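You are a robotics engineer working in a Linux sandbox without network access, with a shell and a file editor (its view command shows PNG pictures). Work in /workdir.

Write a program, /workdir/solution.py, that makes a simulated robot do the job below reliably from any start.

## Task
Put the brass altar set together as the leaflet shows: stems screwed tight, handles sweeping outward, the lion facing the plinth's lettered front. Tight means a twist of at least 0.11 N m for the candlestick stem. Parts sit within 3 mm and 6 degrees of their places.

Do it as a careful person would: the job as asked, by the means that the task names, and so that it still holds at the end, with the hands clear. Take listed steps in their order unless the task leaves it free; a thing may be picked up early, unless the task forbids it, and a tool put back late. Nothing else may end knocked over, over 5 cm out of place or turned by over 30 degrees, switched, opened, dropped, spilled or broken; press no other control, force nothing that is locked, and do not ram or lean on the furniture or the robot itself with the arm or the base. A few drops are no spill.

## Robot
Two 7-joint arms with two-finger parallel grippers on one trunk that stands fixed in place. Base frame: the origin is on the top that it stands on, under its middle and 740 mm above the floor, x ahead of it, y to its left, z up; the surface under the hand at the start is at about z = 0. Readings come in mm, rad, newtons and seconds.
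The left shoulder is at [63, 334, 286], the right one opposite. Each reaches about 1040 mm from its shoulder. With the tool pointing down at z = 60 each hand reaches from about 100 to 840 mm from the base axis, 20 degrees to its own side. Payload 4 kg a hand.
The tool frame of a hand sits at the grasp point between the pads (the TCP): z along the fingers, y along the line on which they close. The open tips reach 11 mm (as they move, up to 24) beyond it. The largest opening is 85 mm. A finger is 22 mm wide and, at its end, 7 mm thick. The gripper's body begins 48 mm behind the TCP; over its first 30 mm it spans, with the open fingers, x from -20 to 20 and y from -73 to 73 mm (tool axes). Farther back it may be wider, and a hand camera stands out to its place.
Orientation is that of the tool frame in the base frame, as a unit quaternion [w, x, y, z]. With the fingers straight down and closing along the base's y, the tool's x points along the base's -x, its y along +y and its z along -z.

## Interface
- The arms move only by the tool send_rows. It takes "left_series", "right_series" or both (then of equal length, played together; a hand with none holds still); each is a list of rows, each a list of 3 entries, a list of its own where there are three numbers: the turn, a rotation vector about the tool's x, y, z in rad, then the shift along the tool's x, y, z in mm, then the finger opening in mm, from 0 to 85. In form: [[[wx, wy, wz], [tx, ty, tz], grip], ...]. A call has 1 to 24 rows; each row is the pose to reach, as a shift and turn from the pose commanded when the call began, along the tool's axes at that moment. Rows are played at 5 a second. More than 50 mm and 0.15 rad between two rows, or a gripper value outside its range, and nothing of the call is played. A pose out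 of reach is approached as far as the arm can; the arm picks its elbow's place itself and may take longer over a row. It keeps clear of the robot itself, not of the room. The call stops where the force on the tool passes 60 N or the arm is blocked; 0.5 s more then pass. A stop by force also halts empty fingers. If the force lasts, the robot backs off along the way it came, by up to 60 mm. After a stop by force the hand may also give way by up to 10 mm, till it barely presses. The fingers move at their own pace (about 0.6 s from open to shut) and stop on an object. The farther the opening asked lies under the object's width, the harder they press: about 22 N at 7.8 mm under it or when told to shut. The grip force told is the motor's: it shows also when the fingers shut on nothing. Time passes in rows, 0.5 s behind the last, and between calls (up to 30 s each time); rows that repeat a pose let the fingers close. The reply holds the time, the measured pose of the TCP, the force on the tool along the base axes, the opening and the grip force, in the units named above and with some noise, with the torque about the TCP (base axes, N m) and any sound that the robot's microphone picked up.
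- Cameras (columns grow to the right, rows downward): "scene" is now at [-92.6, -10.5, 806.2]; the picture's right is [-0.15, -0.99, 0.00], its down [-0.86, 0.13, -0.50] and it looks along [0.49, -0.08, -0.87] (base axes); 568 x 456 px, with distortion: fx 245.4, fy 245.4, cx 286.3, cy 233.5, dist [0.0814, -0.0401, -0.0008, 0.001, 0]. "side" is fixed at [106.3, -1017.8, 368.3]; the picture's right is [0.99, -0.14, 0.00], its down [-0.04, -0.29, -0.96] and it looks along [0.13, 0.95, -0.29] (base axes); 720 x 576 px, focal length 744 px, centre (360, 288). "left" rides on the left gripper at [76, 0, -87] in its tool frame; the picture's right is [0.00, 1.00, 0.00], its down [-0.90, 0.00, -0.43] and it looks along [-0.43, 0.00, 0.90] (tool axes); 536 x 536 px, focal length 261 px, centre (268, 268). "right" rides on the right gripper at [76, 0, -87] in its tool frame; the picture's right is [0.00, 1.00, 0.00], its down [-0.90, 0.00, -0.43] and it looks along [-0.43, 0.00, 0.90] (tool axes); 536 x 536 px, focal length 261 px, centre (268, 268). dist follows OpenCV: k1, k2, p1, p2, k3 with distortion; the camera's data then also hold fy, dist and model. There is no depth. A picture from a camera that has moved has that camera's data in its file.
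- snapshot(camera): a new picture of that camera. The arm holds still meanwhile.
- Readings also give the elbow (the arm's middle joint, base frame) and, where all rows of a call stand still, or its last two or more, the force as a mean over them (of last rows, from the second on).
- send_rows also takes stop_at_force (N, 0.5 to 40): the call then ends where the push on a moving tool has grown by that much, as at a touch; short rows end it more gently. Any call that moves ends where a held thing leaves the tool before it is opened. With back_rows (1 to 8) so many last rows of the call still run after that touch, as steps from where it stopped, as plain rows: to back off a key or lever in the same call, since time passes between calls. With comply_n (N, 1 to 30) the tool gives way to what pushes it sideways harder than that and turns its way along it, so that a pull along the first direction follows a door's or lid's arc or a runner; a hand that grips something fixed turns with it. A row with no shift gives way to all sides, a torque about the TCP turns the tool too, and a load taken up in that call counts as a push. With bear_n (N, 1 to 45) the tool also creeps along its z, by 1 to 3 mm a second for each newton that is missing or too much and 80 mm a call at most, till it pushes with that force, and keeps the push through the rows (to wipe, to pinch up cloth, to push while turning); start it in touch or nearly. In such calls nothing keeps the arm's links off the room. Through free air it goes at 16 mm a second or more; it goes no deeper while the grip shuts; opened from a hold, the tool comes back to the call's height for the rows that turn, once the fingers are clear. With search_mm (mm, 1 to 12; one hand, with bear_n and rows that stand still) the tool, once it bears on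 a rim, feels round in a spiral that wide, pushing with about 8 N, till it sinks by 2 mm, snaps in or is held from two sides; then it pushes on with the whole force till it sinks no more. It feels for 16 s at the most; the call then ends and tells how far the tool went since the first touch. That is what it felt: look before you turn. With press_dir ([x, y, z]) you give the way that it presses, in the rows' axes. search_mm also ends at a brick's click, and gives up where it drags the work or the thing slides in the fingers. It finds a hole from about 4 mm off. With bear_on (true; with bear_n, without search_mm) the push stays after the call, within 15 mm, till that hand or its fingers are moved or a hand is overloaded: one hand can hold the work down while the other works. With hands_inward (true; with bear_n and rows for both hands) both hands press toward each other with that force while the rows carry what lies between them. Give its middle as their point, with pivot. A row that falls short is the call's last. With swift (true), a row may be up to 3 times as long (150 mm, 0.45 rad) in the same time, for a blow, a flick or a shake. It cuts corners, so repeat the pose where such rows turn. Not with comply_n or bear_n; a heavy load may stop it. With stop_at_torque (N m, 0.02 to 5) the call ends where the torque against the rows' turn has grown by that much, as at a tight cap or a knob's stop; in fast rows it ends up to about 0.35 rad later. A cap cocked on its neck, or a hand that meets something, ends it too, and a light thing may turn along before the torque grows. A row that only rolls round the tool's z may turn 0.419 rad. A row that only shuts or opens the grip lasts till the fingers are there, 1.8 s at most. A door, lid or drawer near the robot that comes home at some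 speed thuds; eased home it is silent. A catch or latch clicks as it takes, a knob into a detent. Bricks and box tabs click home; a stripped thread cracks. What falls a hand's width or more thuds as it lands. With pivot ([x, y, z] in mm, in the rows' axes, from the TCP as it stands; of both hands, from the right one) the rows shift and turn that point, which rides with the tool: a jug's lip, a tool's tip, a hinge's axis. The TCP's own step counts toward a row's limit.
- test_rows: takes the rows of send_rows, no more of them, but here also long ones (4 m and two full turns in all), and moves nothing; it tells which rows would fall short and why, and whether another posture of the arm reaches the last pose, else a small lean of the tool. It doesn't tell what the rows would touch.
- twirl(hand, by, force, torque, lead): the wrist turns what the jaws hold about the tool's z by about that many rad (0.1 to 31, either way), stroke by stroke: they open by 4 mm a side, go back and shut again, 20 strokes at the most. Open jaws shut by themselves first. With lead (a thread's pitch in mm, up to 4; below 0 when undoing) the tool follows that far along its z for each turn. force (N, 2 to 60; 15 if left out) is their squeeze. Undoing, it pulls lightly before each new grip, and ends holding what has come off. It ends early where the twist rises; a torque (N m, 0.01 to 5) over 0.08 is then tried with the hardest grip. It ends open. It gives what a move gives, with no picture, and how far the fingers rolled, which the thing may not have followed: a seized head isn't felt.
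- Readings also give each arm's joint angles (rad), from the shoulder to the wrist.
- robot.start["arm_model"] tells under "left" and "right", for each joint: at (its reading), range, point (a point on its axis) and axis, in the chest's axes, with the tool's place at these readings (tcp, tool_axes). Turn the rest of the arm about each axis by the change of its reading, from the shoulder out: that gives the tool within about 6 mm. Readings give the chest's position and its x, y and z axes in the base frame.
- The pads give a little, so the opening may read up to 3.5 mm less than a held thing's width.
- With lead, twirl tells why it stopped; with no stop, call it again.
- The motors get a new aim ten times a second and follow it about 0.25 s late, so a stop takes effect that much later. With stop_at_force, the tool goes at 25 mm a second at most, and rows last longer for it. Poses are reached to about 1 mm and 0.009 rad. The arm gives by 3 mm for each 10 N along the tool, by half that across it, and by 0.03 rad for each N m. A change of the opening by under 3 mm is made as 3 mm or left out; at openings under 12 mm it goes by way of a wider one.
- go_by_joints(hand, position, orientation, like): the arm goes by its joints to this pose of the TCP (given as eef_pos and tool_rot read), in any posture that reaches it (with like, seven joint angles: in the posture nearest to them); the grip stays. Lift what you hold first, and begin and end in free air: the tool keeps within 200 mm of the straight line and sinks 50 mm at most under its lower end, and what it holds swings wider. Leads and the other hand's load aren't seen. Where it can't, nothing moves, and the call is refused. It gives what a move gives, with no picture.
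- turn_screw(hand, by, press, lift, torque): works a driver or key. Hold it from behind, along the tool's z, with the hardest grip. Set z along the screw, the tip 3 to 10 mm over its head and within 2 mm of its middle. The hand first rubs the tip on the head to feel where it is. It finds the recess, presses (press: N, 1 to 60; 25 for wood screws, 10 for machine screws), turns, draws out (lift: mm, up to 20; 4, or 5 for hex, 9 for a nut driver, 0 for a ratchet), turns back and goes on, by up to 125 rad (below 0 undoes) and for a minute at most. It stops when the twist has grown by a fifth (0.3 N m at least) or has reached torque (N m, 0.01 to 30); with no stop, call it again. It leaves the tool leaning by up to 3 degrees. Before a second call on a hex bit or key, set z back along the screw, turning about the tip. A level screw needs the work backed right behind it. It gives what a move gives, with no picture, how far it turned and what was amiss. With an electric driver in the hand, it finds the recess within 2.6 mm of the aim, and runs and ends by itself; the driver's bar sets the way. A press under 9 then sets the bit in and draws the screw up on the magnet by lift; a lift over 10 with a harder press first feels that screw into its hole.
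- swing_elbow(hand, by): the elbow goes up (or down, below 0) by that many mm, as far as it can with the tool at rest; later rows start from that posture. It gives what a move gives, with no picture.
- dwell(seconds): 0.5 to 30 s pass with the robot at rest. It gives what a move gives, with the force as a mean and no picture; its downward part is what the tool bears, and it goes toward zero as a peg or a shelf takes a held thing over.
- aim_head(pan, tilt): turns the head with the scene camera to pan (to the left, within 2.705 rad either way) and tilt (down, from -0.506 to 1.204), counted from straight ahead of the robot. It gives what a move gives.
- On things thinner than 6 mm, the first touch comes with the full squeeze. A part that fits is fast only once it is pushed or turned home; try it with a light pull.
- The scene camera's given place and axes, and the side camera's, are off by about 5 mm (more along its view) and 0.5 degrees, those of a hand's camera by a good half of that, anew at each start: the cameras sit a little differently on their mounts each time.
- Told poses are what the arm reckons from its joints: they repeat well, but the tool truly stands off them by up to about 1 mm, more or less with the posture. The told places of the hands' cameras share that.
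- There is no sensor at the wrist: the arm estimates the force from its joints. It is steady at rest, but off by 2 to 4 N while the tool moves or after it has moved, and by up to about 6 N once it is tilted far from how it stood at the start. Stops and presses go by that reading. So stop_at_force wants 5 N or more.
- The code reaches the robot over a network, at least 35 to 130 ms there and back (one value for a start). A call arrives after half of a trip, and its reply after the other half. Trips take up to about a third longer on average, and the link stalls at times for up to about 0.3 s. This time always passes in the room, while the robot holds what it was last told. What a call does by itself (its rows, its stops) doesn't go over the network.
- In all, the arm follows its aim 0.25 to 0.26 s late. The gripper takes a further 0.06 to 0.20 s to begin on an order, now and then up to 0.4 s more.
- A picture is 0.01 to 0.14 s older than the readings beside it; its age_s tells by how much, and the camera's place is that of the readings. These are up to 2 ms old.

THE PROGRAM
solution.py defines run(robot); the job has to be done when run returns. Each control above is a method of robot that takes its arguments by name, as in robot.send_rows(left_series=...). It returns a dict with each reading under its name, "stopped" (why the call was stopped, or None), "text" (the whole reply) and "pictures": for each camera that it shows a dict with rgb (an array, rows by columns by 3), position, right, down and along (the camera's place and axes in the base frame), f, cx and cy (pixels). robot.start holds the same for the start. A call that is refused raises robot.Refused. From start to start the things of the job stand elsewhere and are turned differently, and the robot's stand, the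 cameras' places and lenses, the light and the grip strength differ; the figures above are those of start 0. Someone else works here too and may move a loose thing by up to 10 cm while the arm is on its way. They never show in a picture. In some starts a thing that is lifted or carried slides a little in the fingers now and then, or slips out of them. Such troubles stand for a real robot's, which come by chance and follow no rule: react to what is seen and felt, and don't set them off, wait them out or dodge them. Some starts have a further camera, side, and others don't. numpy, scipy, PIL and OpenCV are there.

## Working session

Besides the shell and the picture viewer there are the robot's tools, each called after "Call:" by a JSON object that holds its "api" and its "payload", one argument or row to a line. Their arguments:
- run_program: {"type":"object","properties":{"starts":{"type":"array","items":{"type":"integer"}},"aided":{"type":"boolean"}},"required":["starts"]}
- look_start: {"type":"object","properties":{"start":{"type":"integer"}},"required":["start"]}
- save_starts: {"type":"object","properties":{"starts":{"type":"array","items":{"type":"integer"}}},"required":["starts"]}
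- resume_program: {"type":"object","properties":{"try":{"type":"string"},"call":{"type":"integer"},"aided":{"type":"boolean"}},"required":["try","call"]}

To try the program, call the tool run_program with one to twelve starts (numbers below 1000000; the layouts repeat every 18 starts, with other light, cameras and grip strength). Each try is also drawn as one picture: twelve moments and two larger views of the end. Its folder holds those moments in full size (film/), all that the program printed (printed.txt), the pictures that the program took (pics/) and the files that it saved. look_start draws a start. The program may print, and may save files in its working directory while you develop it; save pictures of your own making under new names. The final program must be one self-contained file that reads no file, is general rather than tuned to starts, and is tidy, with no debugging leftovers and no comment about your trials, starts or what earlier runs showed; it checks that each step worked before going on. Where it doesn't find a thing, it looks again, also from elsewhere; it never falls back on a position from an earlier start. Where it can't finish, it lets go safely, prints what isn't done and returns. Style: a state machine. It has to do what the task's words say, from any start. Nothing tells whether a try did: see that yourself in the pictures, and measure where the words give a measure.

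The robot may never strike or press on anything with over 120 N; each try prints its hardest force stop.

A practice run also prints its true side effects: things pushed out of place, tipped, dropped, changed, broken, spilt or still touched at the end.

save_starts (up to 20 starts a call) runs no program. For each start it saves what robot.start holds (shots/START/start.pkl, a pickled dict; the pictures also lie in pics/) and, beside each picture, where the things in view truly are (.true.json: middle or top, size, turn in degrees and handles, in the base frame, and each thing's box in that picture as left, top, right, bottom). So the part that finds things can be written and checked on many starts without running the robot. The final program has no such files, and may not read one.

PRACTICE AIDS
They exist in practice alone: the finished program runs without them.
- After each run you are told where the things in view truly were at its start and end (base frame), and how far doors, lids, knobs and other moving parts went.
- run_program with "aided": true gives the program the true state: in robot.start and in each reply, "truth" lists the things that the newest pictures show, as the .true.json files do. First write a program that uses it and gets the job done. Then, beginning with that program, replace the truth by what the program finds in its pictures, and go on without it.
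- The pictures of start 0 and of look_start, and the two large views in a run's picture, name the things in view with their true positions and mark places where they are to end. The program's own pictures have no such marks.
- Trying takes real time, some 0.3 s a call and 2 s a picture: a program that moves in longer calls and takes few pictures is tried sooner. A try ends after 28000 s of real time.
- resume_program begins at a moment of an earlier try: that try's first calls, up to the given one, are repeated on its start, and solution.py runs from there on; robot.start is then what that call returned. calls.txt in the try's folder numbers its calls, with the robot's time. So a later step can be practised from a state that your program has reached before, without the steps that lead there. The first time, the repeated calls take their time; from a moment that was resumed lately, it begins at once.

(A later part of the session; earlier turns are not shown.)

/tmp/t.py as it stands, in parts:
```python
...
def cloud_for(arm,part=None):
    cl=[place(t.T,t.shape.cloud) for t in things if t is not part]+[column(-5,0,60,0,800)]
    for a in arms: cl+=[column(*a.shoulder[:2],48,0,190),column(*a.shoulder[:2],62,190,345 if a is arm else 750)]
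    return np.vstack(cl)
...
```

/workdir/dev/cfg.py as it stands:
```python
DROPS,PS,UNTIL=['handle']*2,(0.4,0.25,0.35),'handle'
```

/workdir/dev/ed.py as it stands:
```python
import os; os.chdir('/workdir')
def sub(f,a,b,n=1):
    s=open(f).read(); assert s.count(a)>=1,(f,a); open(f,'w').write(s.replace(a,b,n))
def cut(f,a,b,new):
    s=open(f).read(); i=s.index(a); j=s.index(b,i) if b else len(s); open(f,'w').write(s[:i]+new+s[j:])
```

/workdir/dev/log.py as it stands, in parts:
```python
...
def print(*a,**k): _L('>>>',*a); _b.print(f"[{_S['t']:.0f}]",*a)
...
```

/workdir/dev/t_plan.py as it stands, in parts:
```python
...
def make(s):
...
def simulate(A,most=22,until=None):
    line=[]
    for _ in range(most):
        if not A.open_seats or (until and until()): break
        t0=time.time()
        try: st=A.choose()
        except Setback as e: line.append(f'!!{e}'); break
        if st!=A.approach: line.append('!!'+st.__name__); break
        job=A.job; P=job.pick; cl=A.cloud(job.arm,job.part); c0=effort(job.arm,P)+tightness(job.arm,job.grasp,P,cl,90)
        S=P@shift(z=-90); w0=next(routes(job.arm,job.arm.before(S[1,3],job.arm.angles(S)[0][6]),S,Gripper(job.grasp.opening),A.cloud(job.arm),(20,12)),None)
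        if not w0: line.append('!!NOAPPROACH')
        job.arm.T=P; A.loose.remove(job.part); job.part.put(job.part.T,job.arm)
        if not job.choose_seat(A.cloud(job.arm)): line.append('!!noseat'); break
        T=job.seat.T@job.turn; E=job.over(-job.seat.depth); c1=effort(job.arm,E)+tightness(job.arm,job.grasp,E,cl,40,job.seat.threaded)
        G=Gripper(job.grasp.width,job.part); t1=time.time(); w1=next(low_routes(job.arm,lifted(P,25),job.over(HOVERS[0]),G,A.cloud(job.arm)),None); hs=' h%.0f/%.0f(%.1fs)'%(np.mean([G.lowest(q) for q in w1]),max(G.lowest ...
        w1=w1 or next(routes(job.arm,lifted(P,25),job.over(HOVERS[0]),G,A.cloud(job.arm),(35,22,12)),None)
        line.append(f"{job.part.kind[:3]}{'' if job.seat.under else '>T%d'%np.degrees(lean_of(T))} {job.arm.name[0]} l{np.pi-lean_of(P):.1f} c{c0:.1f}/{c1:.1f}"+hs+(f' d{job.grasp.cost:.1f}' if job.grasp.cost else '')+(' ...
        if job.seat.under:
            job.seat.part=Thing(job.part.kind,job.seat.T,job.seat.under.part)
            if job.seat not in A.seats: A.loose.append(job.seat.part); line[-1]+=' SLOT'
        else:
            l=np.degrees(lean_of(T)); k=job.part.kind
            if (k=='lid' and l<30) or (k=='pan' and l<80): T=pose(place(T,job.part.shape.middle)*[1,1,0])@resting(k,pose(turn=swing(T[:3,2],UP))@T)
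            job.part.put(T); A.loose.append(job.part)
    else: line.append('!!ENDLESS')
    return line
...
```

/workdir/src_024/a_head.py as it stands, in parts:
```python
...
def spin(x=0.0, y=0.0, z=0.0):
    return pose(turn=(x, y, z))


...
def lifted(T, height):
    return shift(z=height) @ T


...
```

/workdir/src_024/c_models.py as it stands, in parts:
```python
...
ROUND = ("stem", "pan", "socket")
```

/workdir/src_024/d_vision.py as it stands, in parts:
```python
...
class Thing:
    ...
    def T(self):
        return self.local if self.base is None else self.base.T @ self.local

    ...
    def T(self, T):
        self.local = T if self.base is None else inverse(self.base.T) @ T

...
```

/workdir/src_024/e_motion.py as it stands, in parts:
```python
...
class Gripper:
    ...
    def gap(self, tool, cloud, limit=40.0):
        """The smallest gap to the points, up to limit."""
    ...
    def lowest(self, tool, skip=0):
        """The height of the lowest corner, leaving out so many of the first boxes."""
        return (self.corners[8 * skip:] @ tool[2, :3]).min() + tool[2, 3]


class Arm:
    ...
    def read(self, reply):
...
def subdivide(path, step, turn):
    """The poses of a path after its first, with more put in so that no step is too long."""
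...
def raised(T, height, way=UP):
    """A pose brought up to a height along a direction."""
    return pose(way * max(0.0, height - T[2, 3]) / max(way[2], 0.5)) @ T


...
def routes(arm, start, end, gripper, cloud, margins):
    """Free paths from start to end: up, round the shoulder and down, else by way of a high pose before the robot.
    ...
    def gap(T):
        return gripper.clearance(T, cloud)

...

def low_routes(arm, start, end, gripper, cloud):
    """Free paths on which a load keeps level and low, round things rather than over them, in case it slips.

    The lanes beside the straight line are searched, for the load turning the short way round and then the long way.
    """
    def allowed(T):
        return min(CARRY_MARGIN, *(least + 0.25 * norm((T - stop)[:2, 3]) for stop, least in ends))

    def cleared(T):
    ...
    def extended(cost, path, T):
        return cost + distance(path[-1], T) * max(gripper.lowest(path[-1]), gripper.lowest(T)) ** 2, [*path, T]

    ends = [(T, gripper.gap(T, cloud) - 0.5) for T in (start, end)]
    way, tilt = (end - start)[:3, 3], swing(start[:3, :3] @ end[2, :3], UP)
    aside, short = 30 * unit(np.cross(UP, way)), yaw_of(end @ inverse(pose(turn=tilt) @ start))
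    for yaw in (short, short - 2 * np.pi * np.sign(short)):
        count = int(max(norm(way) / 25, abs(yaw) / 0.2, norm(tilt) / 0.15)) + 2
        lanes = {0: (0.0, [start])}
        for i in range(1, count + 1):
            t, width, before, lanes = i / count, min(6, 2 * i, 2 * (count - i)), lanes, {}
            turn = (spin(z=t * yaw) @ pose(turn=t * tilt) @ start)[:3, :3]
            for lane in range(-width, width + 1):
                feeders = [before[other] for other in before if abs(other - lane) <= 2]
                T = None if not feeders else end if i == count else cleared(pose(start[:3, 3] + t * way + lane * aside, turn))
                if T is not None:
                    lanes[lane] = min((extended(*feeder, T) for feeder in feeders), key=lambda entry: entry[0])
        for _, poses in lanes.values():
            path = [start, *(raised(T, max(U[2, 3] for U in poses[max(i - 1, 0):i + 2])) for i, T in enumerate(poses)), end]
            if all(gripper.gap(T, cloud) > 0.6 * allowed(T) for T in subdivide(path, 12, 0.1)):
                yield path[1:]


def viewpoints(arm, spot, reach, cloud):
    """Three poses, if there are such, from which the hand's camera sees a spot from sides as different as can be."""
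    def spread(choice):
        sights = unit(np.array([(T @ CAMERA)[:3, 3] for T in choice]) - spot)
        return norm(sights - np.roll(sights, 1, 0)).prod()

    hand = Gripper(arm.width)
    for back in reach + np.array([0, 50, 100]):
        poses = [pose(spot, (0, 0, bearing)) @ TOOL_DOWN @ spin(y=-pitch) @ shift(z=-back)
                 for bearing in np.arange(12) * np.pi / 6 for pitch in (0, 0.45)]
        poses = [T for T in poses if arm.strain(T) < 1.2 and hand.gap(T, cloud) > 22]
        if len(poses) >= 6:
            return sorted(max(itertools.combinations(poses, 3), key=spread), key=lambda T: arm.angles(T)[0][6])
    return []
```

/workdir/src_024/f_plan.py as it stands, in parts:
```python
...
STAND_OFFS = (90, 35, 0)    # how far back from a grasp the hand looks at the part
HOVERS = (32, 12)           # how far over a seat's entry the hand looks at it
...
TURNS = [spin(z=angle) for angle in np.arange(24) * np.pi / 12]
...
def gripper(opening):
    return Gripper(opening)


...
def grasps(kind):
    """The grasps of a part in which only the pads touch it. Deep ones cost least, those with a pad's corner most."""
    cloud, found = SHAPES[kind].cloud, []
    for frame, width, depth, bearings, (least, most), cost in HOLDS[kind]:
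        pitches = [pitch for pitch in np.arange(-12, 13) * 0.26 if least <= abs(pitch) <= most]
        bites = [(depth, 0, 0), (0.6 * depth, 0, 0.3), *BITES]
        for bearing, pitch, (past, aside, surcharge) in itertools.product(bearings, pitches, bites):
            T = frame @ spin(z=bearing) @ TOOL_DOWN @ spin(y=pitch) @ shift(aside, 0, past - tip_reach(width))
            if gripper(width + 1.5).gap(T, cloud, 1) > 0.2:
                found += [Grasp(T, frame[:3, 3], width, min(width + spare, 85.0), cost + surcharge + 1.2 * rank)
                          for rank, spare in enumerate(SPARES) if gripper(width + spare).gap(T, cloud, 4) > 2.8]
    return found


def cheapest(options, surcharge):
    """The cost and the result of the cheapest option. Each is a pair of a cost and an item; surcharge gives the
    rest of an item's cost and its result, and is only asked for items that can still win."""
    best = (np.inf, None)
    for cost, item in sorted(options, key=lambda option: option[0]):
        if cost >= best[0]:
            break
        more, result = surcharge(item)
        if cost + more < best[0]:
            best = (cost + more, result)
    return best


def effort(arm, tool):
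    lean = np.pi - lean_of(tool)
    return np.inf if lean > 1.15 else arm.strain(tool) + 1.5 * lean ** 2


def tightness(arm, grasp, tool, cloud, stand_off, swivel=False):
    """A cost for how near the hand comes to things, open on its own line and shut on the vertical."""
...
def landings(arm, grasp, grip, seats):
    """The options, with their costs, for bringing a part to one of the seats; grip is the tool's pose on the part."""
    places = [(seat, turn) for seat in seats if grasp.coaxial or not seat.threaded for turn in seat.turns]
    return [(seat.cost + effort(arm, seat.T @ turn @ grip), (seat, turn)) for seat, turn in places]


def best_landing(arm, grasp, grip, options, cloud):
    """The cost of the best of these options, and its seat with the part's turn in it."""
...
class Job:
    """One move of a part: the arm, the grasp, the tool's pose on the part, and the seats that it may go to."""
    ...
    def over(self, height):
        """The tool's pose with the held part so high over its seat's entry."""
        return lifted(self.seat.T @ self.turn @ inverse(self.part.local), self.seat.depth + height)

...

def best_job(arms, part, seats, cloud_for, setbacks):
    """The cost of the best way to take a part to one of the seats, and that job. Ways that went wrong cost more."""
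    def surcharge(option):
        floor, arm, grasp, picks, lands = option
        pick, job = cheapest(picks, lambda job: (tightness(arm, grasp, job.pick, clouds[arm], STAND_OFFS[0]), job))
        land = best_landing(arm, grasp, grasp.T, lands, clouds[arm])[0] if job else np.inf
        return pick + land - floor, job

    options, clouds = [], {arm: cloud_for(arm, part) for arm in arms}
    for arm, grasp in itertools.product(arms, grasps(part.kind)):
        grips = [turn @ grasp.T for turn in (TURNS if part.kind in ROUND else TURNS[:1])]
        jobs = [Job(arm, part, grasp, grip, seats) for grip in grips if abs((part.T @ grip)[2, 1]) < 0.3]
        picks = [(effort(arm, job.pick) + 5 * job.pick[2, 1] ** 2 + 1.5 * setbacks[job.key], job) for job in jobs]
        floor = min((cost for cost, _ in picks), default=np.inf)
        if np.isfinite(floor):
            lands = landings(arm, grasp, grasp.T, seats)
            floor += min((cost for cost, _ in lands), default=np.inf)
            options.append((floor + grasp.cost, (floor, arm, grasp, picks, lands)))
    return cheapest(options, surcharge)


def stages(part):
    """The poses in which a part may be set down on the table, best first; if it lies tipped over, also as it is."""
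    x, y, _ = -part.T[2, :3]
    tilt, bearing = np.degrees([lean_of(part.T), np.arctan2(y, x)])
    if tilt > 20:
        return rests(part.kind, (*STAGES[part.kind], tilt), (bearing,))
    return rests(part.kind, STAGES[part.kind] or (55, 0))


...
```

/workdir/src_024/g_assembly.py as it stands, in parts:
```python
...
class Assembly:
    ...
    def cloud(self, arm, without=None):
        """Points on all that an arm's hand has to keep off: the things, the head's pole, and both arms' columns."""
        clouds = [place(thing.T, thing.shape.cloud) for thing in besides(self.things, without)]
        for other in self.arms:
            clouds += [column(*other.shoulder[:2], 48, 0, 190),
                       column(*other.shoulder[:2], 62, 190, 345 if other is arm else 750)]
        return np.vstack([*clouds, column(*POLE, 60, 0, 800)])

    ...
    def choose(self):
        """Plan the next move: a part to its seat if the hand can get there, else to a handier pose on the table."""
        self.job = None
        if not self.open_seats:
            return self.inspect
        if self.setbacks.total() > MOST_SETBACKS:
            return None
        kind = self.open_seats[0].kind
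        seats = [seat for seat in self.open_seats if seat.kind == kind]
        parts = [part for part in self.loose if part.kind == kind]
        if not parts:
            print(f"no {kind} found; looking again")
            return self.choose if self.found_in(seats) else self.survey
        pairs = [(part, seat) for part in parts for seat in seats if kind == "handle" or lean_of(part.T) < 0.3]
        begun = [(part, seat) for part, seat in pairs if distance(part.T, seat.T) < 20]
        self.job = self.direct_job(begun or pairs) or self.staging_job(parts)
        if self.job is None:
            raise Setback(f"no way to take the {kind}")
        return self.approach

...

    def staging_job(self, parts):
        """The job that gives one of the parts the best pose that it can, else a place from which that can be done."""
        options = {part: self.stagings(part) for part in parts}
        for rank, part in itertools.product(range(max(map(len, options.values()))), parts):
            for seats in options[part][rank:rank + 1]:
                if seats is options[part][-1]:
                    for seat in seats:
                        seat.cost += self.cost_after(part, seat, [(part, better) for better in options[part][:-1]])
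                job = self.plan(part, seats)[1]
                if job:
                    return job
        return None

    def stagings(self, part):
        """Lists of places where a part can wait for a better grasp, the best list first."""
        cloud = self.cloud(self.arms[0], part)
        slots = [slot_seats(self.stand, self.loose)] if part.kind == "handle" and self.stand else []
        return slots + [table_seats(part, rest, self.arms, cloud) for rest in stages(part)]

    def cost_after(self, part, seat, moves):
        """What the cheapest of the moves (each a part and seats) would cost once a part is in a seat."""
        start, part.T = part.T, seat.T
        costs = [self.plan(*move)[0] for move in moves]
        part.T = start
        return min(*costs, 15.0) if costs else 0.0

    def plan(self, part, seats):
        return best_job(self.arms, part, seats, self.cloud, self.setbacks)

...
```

```bash
cd /workdir && cat > /tmp/e.py <<'EOF'
exec(open('dev/ed.py').read())
f='src/f_plan.py'
sub(f,'''def cheapest(options, surcharge):
    """The cost and the result of the cheapest option. Each is a pair of a cost and an item; surcharge gives the
    rest of an item's cost and its result, and is only asked for items that can still win."""
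    best = (np.inf, None)
''','''def cheapest(options, surcharge, best=(np.inf, None)):
    """The cost and the result of the cheapest option. Each is a pair of a cost and an item; surcharge gives the
    rest of an item's cost and its result, and is only asked for items that can still beat the best so far."""
''')
sub(f,'''    """The grasps of a part in which only the pads touch it. Deep ones cost least, those with a pad's corner most."""''',
'''    """The grasps of a part in which only the pads touch it, cheapest first: from deep ones to those with a pad's corner."""''')
sub(f,'''> 2.8]
    return found
''','''> 2.8]
    return sorted(found, key=lambda grasp: grasp.cost)
''')
cut(f,'def best_job(','def stages(','''def best_job(arms, part, seats, cloud_for, setbacks):
    """The cost of the best way to take a part to one of the seats, and that job. Ways that went wrong cost more."""
    def options(tier):
        for arm, grasp in itertools.product(arms, tier):
            grips = [turn @ grasp.T for turn in (TURNS if part.kind in ROUND else TURNS[:1])]
            jobs = [Job(arm, part, grasp, grip, seats) for grip in grips if abs((part.T @ grip)[2, 1]) < 0.3]
            picks = [(effort(arm, job.pick) + 5 * job.pick[2, 1] ** 2 + 1.5 * setbacks[job.key], job) for job in jobs]
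            floor = min((cost for cost, _ in picks), default=np.inf)
            if floor + grasp.cost < best[0]:
                lands = landings(arm, grasp, grasp.T, seats)
                floor += min((cost for cost, _ in lands), default=np.inf)
                yield floor + grasp.cost, (floor, arm, grasp, picks, lands)

    def surcharge(option):
        floor, arm, grasp, picks, lands = option
        pick, job = cheapest(picks, lambda job: (tightness(arm, grasp, job.pick, clouds[arm], STAND_OFFS[0]), job))
        land = best_landing(arm, grasp, grasp.T, lands, clouds[arm])[0] if job else np.inf
        return pick + land - floor, job

    best, clouds = (np.inf, None), {arm: cloud_for(arm, part) for arm in arms}
    for cost, tier in itertools.groupby(grasps(part.kind), key=lambda grasp: grasp.cost):
        if cost < best[0]:
            best = cheapest(options(tier), surcharge, best)
    return best


''')
EOF
python3 /tmp/e.py && sed -n '/^def best_job/,/^def stages/p' src/f_plan.py | tail -8; (python3 -m dev.t_plan 0 1 2 3 4 5 6 7 8 > /tmp/a.txt & python3 -m dev.t_plan 9 10 11 12 13 14 15 16 17 > /tmp/b.txt; wait); cat /tmp/a.txt /tmp/b.txt | sed -E 's/ h[0-9]+\/[0-9]+\([0-9.]+s\)//g' | cut -c1-420
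```

```text
    best, clouds = (np.inf, None), {arm: cloud_for(arm, part) for arm in arms}
    for cost, tier in itertools.groupby(grasps(part.kind), key=lambda grasp: grasp.cost):
        if cost < best[0]:
            best = cheapest(options(tier), surcharge, best)
    return best


def stages(part):
{'urn': 2688, 'handle': 2128, 'lid': 3276, 'stem': 396, 'pan': 648, 'socket': 450} 7.144553899765015
0 47s urn r l0.0 c0.1/0.1; han l l0.3 c0.4/0.3 d0.3; han l l0.0 c0.7/0.3 d0.3; lid r l0.3 c0.2/0.3; ste r l0.0 c0.7/0.9 d0.3; ste>T0 l l0.8 c1.2/1.2 d0.3 5s; ste r l0.0 c0.1/1.0 HIGH 5s; pan r l0.3 c0.3/0.2 d0.3 5s; pan l l0.3 c0.2/0.3 d0.3; soc l l0.0 c0.1/0.6 d0.3 18s; soc r l0.0 c0.1/0.5 d0.3 4s
1 45s urn r l0.0 c0.1/0.2; han l l0.0 c0.3/0.1 d0.3; han r l0.0 c0.3/0.2 d0.3; lid l l0.0 c0.1/0.1; ste r l0.0 c0.1/1.0 8s; ste>T0 l l0.5 c0.8/3.2 d0.3; ste l l0.0 c0.1/0.9; pan l l0.0 c0.2/0.1; pan r l0.0 c0.2/0.1; soc r l0.0 c0.2/0.6 d0.3 20s; soc r l0.0 c0.4/0.7 d0.3
2 71s urn r l0.0 c0.1/0.2; han r l0.0 c0.1/0.2 d0.3; han l l0.0 c0.2/0.2 d0.3; lid l l0.0 c0.2/0.1; ste r l0.0 c0.1/1.0 27s; ste r l0.0 c0.3/1.1; pan l l0.0 c0.2/0.1 4s; pan l l0.3 c0.2/0.2 d0.3; soc l l0.3 c0.2/0.4 d0.8 27s; soc l l0.0 c0.5/0.2 d0.8 4s
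3 67s urn r l0.0 c0.1/0.1; han l l0.3 c0.6/0.2 d0.3; han r l0.5 c0.8/0.6 d0.8; lid r l0.3 c0.2/0.2 4s; ste r l0.0 c0.1/0.9 5s; ste>T91 l l0.5 c0.5/0.5 d0.3 15s; ste>T0 r l0.8 c1.4/1.2 d0.3; ste l l0.0 c0.1/1.0; pan r l0.0 c0.2/0.1 4s; pan r l0.0 c0.3/0.2; soc l l0.0 c0.1/0.6 d0.3 22s; soc r l0.3 c0.4/0.4 d0.8 5s
4 43s urn l l0.0 c0.2/0.2; han l l0.3 c0.4/0.3 d0.3; han l l0.0 c0.5/0.2 d0.3; lid r l0.0 c0.1/0.2 HIGH; ste r l0.0 c0.1/0.9 5s; ste>T0 r l0.5 c0.8/2.1 d0.3; ste r l0.0 c0.2/1.0; pan r l0.0 c0.2/0.1; pan l l0.0 c0.2/0.1; soc l l0.0 c0.2/0.6 d0.3 18s; soc r l0.0 c0.2/0.5 d0.3 4s
5 53s urn r l0.0 c0.1/0.1; han l l0.3 c0.4/0.3 d0.3; han l l0.0 c0.4/0.3 d0.3; lid l l0.0 c0.1/0.3; ste r l0.0 c0.1/0.9 5s; ste>T0 r l0.5 c0.8/2.0 d0.3; ste l l0.0 c0.1/1.0 4s; pan r l0.0 c0.2/0.1; pan r l0.0 c0.3/0.2; soc l l0.0 c0.1/0.6 d0.3 26s; soc r l0.3 c1.0/0.4 d0.8 6s
6 52s urn r l0.0 c0.1/0.1; han r l1.0 c1.7/2.0 d0.8; han r l0.5 c0.7/0.6 d0.8; lid r l0.0 c0.3/0.1; ste>T0 l l0.5 c0.6/2.0 d0.3 4s; ste r l0.0 c0.1/0.9 8s; ste>T0 r l0.8 c1.3/2.3 d1.2; ste r l0.0 c0.1/1.0; pan r l0.0 c0.2/0.1; pan r l0.0 c0.3/0.2; soc l l0.0 c0.1/0.6 d0.3 19s; soc l l0.3 c0.2/0.5 d0.8
7 55s urn r l0.0 c0.1/0.2; han l l0.3 c0.4/0.3 d0.3; han r l0.3 c0.2/0.3 d0.8; lid l l0.0 c0.2/0.2; ste>T0 l l0.5 c0.6/2.0 HIGH d0.3 7s; ste r l0.0 c0.1/0.9 7s; ste>T0 r l0.5 c0.6/3.2 d0.3; ste r l0.0 c0.1/1.0 5s; pan l l0.0 c0.2/0.1; pan r l0.0 c0.3/0.1; soc r l0.0 c0.1/0.5 d0.3 19s; soc l l0.0 c0.1/0.6 d0.3 4s
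8 63s urn l l0.0 c0.2/0.2; han r l0.0 c0.2/0.1 d0.3; han r l0.3 c0.2/0.2 d0.8; lid l l0.3 c0.5/0.3 HIGH; ste>T0 r l0.5 c1.5/2.2 d1.2; ste l l0.0 c0.1/1.0 8s; ste>T91 r l0.0 c0.4/0.2 13s; ste>T0 l l0.8 c1.4/1.2 HIGH d0.3; ste r l0.0 c0.1/0.9; pan r l0.0 c0.2/0.1 4s; pan r l0.0 c0.2/0.2; soc r l0.0 c0.3/0.5 d0.3 20s; soc l l0.3 c0.2/0.5 d0.8
{'urn': 2688, 'handle': 2128, 'lid': 3276, 'stem': 396, 'pan': 648, 'socket': 450} 6.997400522232056
9 44s urn r l0.0 c0.1/0.2; han r l0.3 c0.8/0.3 d0.8; han r l0.5 c1.0/0.5 d0.8; lid l l0.0 c0.1/0.2; ste>T0 r l0.5 c0.8/2.0 d0.3; ste l l0.0 c0.1/1.0 7s; ste>T0 l l0.5 c0.8/2.1 HIGH d0.3; ste r l0.0 c0.1/1.0; pan r l0.0 c0.2/0.1; pan l l0.0 c0.2/0.1; soc r l0.0 c0.2/0.5 d0.3 15s; soc r l0.3 c0.4/0.5 d0.8
10 53s urn r l0.0 c0.2/0.1; han l l0.3 c0.5/0.3 d0.3; han l l0.3 c0.6/0.3 d0.3; lid r l0.0 c0.2/0.1; ste>T0 l l0.6 c0.9/2.0 d1.2 4s; ste r l0.0 c0.1/0.9 5s; ste>T0 l l0.8 c1.4/1.2 d0.3; ste r l0.0 c0.1/1.0 4s; pan r l0.0 c0.2/0.1 4s; pan l l0.3 c0.2/0.3 d0.3; soc r l0.0 c0.1/0.6 d0.3 21s; soc r l0.3 c0.4/0.4 d0.8 5s
11 57s urn l l0.0 c0.2/0.1; han l l0.0 c0.1/0.1 d0.3; han l l0.0 c0.1/0.1 d0.3; lid l l0.3 c0.3/0.2; ste>T0 l l0.5 c0.6/2.2 d0.3 5s; ste l l0.0 c0.2/0.9 9s; ste>T0 l l0.6 c0.9/2.1 d1.2; ste r l0.0 c0.1/1.0; pan r l0.0 c0.2/0.2; pan l l0.3 c0.2/0.2 d0.3; soc l l0.0 c0.1/0.5 d0.3 20s; soc r l0.3 c0.9/0.5 d0.8 7s
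12 49s urn r l0.0 c0.1/0.1; han r l0.0 c0.1/0.1 d0.3; han r l0.0 c0.5/0.1 d0.3; lid l l0.3 c0.4/0.4; ste r l0.0 c0.1/0.9 5s; ste>T0 l l0.5 c1.1/1.9 d0.3; ste r l0.0 c0.2/1.0 5s; pan r l0.0 c0.2/0.1; pan l l0.0 c0.3/0.2; soc r l0.0 c0.1/0.6 d0.3 21s; soc r l0.3 c0.2/0.4 d0.8 5s
13 52s urn l l0.0 c0.2/0.1; han l l0.0 c0.1/0.1 d0.3; han l l0.0 c0.1/0.1 d0.3; lid l l0.0 c0.1/0.1; ste r l0.0 c0.1/1.0 7s; ste>T91 l l0.8 c1.0/1.2 d0.3 18s; ste>T0 r l0.8 c1.6/1.0 d0.3; ste>T0 r l0.0 c0.2/0.2; ste>T0 r l0.0 c0.2/0.2; ste>T0 r l0.0 c0.2/0.2; ste>T0 r l0.0 c0.2/0.2; ste>T0 r l0.0 c0.2/0.2; ste>T0 r l0.0 c0.2/0.2; ste>T0 r l0.0 c0.2/0.2; ste>T0 r l0.0 c0.2/0.2; ste>T0 r l0.0 c0.2/0.2; ste>T0 r l0.0 c0
14 51s urn r l0.0 c0.1/0.1; han r l0.0 c0.1/0.1 d0.3; han r l0.3 c0.2/0.2 d0.8; lid l l0.3 c0.7/0.3; ste>T0 l l0.5 c1.7/1.9 d0.3; ste r l0.0 c0.1/0.9 9s; ste>T0 r l0.8 c2.3/1.0 d0.3; ste r l0.0 c0.1/1.0 4s; pan l l0.0 c0.2/0.2; pan l l0.0 c0.3/0.3; soc l l0.0 c0.1/0.6 d0.3 19s; soc r l0.3 c0.3/0.4 d0.8 4s
15 59s urn l l0.0 c0.1/0.1; han l l0.0 c0.2/0.1 d0.3; han l l0.0 c0.2/0.1 d0.3; lid l l0.0 c0.1/0.1; ste l l0.0 c0.1/0.9 23s; ste l l0.0 c0.2/1.0 5s; pan l l0.0 c0.2/0.1 4s; pan l l0.3 c0.2/0.2 d0.3; soc l l0.0 c0.3/0.5 d0.3 18s; soc r l0.0 c0.2/0.6 d0.3
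16 61s urn r l0.3 c0.2/0.3; han r l0.0 c0.1/0.1 d0.3; han r l0.0 c0.2/0.2 d0.3; lid r l0.3 c0.4/0.3; ste r l0.0 c0.5/1.0 5s; ste>T0 l l0.8 c1.1/1.4 d0.3; ste l l0.0 c0.2/0.9 5s; pan l l0.0 c0.2/0.1 HIGH 7s; pan l l0.3 c0.2/0.2 d0.3; soc l l0.3 c0.2/0.4 d0.8 26s; soc r l0.5 c0.6/1.1 d0.8 7s
17 41s urn l l0.0 c0.2/0.1; han l l0.0 c0.1/0.1 d0.3; han l l0.0 c0.1/0.1 d0.3; lid l l0.0 c0.1/0.1 HIGH; ste r l0.0 c0.1/1.0 7s; ste>T0 l l0.5 c0.6/3.3 d0.3; ste l l0.0 c0.1/0.9; pan l l0.0 c0.2/0.1; pan r l0.0 c0.3/0.2; soc l l0.3 c0.2/0.4 d0.8 15s; soc r l0.3 c0.6/0.5 d0.8 5s
```

```bash
cd /workdir && cat > /tmp/e.py <<'EOF'
exec(open('dev/ed.py').read())
f='src/g_assembly.py'
sub(f,'self.staging_job(parts)','self.staging_job(parts, seats)')
cut(f,'    def staging_job(','    def stagings(','''    def staging_job(self, parts, goals):
        """The job that gives one of the parts the best pose that it can, at a place from which it gets on well."""
        options = {part: self.stagings(part) for part in parts}
        for rank, part in itertools.product(range(max(map(len, options.values()))), parts):
            *better, worst = options[part]
            for seats in options[part][rank:rank + 1]:
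                if self.plan(part, seats)[1]:
                    onward = [(part, other) for other in (better if better and seats is worst else [goals])]
                    for seat in seats:
                        seat.cost += self.cost_after(part, seat, onward)
                    return self.plan(part, seats)[1]
        return None

''')
sub('dev/t_plan.py',"""        w1=w1 or next(routes(job.arm,lifted(P,25),job.over(HOVERS[0]),G,A.cloud(job.arm),(35,22,12)),None)
""","""        if not w1:
            w1=next(routes(job.arm,lifted(P,25),job.over(HOVERS[0]),G,A.cloud(job.arm),(25,12)),None)
            if w1: hs+='%.0f/%.0f'%(np.mean([G.lowest(q) for q in w1]),max(G.lowest(q) for q in w1))
""")
EOF
python3 /tmp/e.py; (python3 -m dev.t_plan 13 0 4 7 > /tmp/a.txt & python3 -m dev.t_plan 8 9 16 17 > /tmp/b.txt; wait); cat /tmp/a.txt /tmp/b.txt | sed -E 's/ h[0-9]+\/[0-9]+\([0-9.]+s\)//g' | cut -c1-420
```

```text
{'urn': 2688, 'handle': 2128, 'lid': 3276, 'stem': 396, 'pan': 648, 'socket': 450} 6.357074737548828
13 84s urn l l0.0 c0.2/0.1; han l l0.0 c0.1/0.1 d0.3; han l l0.0 c0.1/0.1 d0.3; lid l l0.0 c0.1/0.1; ste r l0.0 c0.1/1.0 7s; ste>T91 l l0.8 c1.0/1.2 d0.3 19s; ste>T0 r l0.5 c0.8/2.0 HIGH102/120 d0.3 23s; ste l l0.0 c0.1/0.9; pan l l0.0 c0.2/0.1 5s; pan l l0.5 c0.5/0.5 d1.2; soc l l0.0 c0.2/0.5 d0.3 15s; soc r l0.0 c0.1/0.6 d0.3
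0 75s urn r l0.0 c0.1/0.1; han l l0.3 c0.4/0.3 d0.3; han l l0.0 c0.7/0.3 d0.3; lid r l0.3 c0.2/0.3; ste r l0.0 c0.7/0.9 d0.3; ste>T0 l l0.8 c1.2/1.2 d0.3 30s; ste r l0.0 c0.1/1.0 HIGH203/212 6s; pan r l0.3 c0.3/0.2 d0.3 6s; pan l l0.3 c0.2/0.3 d0.3; soc l l0.0 c0.1/0.6 d0.3 19s; soc r l0.0 c0.1/0.5 d0.3 5s
4 74s urn l l0.0 c0.2/0.2; han l l0.3 c0.4/0.3 d0.3; han l l0.0 c0.5/0.2 d0.3; lid r l0.0 c0.1/0.2 HIGH195/198; ste r l0.0 c0.1/0.9 6s; ste>T0 l l0.8 c1.2/1.2 d0.3 27s; ste r l0.0 c0.1/1.0 HIGH203/212 5s; pan r l0.0 c0.2/0.1; pan l l0.0 c0.2/0.1; soc l l0.0 c0.2/0.6 d0.3 19s; soc r l0.0 c0.2/0.5 d0.3 5s
7 121s urn r l0.0 c0.1/0.2; han l l0.3 c0.4/0.3 d0.3; han r l0.3 c0.2/0.3 d0.8; lid l l0.0 c0.2/0.2; ste>T0 l l0.5 c0.6/2.0 HIGH97/120 d0.3 52s; ste r l0.0 c0.1/0.9 7s; ste>T0 r l0.5 c0.6/3.2 d0.3 26s; ste r l0.0 c0.1/1.0 4s; pan l l0.0 c0.2/0.1; pan r l0.0 c0.3/0.1; soc r l0.0 c0.1/0.5 d0.3 18s; soc l l0.0 c0.1/0.6 d0.3
{'urn': 2688, 'handle': 2128, 'lid': 3276, 'stem': 396, 'pan': 648, 'socket': 450} 6.39112663269043
8 139s urn l l0.0 c0.2/0.2; han r l0.0 c0.2/0.1 d0.3; han r l0.3 c0.2/0.2 d0.8; lid l l0.3 c0.5/0.3 HIGH191/198; ste>T0 r l0.5 c1.5/2.2 d1.2 50s; ste l l0.0 c0.1/1.0 9s; ste>T91 r l0.0 c0.4/0.2 15s; ste>T0 l l0.8 c1.4/1.2 HIGH53/73 d0.3 24s; ste r l0.0 c0.1/0.9; pan r l0.0 c0.2/0.1 5s; pan r l0.0 c0.2/0.2; soc r l0.0 c0.3/0.5 d0.3 23s; soc l l0.3 c0.2/0.5 d0.8 4s
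9 118s urn r l0.0 c0.1/0.2; han r l0.3 c0.8/0.3 d0.8; han r l0.5 c1.0/0.5 d0.8; lid l l0.0 c0.1/0.2; ste>T0 r l0.5 c0.8/2.0 d0.3 52s; ste l l0.0 c0.1/1.0 7s; ste>T0 l l0.5 c0.8/2.1 HIGH54/70 d0.3 26s; ste r l0.0 c0.1/1.0; pan r l0.0 c0.2/0.1; pan l l0.0 c0.2/0.1; soc r l0.0 c0.2/0.5 d0.3 16s; soc r l0.3 c0.4/0.5 d0.8
16 84s urn r l0.3 c0.2/0.3; han r l0.0 c0.1/0.1 d0.3; han r l0.0 c0.2/0.2 d0.3; lid r l0.3 c0.4/0.3; ste r l0.0 c0.5/1.0 5s; ste>T0 l l0.8 c1.1/1.4 d0.3 28s; ste l l0.0 c0.2/0.9 4s; pan l l0.0 c0.2/0.1 HIGH177/178 7s; pan l l0.3 c0.2/0.2 d0.3; soc l l0.3 c0.2/0.4 d0.8 25s; soc r l0.5 c0.6/1.1 d0.8 7s
17 61s urn l l0.0 c0.2/0.1; han l l0.0 c0.1/0.1 d0.3; han l l0.0 c0.1/0.1 d0.3; lid l l0.0 c0.1/0.1 HIGH148/148; ste r l0.0 c0.1/1.0 7s; ste>T0 l l0.5 c0.6/3.3 d0.3 20s; ste l l0.0 c0.1/0.9; pan l l0.0 c0.2/0.1; pan r l0.0 c0.3/0.2; soc l l0.3 c0.2/0.4 d0.8 17s; soc r l0.3 c0.6/0.5 d0.8 5s
```

```bash
cd /workdir && cat > /tmp/t.py <<'EOF'
from dev.t_plan import *
import dev.t_plan as tp
src=open('src/e_motion.py').read()
a=src.index('def low_routes'); b=src.index('def viewpoints')
code=src[a:b].replace("        for _, poses in lanes.values():","        print('  yaw',round(yaw,2),'count',count,'end lanes',len(lanes),'dead at',dead)\n        for _, poses in lanes.values():").replace("        lanes = {0: (0.0, [start])}","        lanes = {0: (0.0, [start])}; dead=None").replace("            turn = (spin(z=t * yaw)","            if not before and dead is None: dead=i-1\n            turn = (spin(z=t * yaw)").replace("            if all(gripper.gap(T, cloud) > 0.6","            print('  worst',min((round(gripper.gap(T, cloud) - 0.6 * allowed(T),1),k) for k,T in enumerate(subdivide(path, 12, 0.1))),len(subdivide(path, 12, 0.1)))\n            if all(gripper.gap(T, cloud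) > 0.6")
g=low_routes.__globals__; exec(code,g); tp.low_routes=g['low_routes']
for s in (4,17,8):
    print(s); A=make(s); print(simulate(A,4)[-1])
EOF
python3 - <<'EOF'
exec(open('/tmp/t.py').read())
EOF
```

```text
4
  yaw 1.47 count 9 end lanes 1 dead at None
  worst (np.float64(10.6), 18) 24
  yaw 0.24 count 14 end lanes 1 dead at None
  worst (np.float64(6.5), 42) 44
  yaw -2.9 count 16 end lanes 0 dead at 13
  yaw 3.39 count 18 end lanes 1 dead at None
  worst (np.float64(2.0), 3) 55
  yaw -2.32 count 20 end lanes 0 dead at 15
  yaw 3.96 count 21 end lanes 1 dead at None
  worst (np.float64(-2.2), 62) 67
!!ENDLESS
17
  yaw -0.3 count 11 end lanes 1 dead at None
  worst (np.float64(11.9), 0) 28
  yaw -0.02 count 12 end lanes 1 dead at None
  worst (np.float64(2.3), 3) 39
  yaw 3.12 count 18 end lanes 1 dead at None
  worst (np.float64(4.9), 3) 59
  yaw -0.56 count 10 end lanes 1 dead at None
  worst (np.float64(-4.2), 27) 33
  yaw 5.72 count 30 end lanes 0 dead at 9
!!ENDLESS
8
  yaw 1.75 count 11 end lanes 1 dead at None
  worst (np.float64(9.9), 19) 24
  yaw 2.53 count 20 end lanes 1 dead at None
  worst (np.float64(2.0), 3) 69
  yaw -0.61 count 15 end lanes 1 dead at None
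  worst (np.float64(6.5), 35) 37
  yaw 3.11 count 17 end lanes 1 dead at None
  worst (np.float64(-6.8), 44) 49
  yaw -3.18 count 17 end lanes 0 dead at 6
!!ENDLESS
```

```bash
cd /workdir && cat > /tmp/e.py <<'EOF'
exec(open('dev/ed.py').read())
f='src/e_motion.py'
sub(f,'''        for _, poses in lanes.values():
            path = [start, *(raised(T, max(U[2, 3] for U in poses[max(i - 1, 0):i + 2])) for i, T in enumerate(poses)), end]
''','''        for (_, poses), extra in itertools.product(lanes.values(), (0, 12, 25)):
            heights = [max(T[2, 3] for T in poses[max(i - 1, 0):i + 2]) + extra for i in range(len(poses))]
            path = [start, *map(raised, poses, heights), end]
''')
EOF
python3 /tmp/e.py; (python3 -m dev.t_plan 13 0 4 > /tmp/a.txt & python3 -m dev.t_plan 8 16 17 > /tmp/b.txt; wait); cat /tmp/a.txt /tmp/b.txt | grep -o "[a-zA-Z>0-9]* [lr] l[0-9.]* c[0-9./]* HIGH[0-9/]*"; bash dev/build.sh dev/log.py dev/cfg.py dev/drop.py
```

```text
ste r l0.0 c0.1/1.0 HIGH203/212
ste r l0.0 c0.1/1.0 HIGH203/212
ste>T0 l l0.8 c1.4/1.2 HIGH53/73
pan l l0.0 c0.2/0.1 HIGH177/178
2054 solution.py
```

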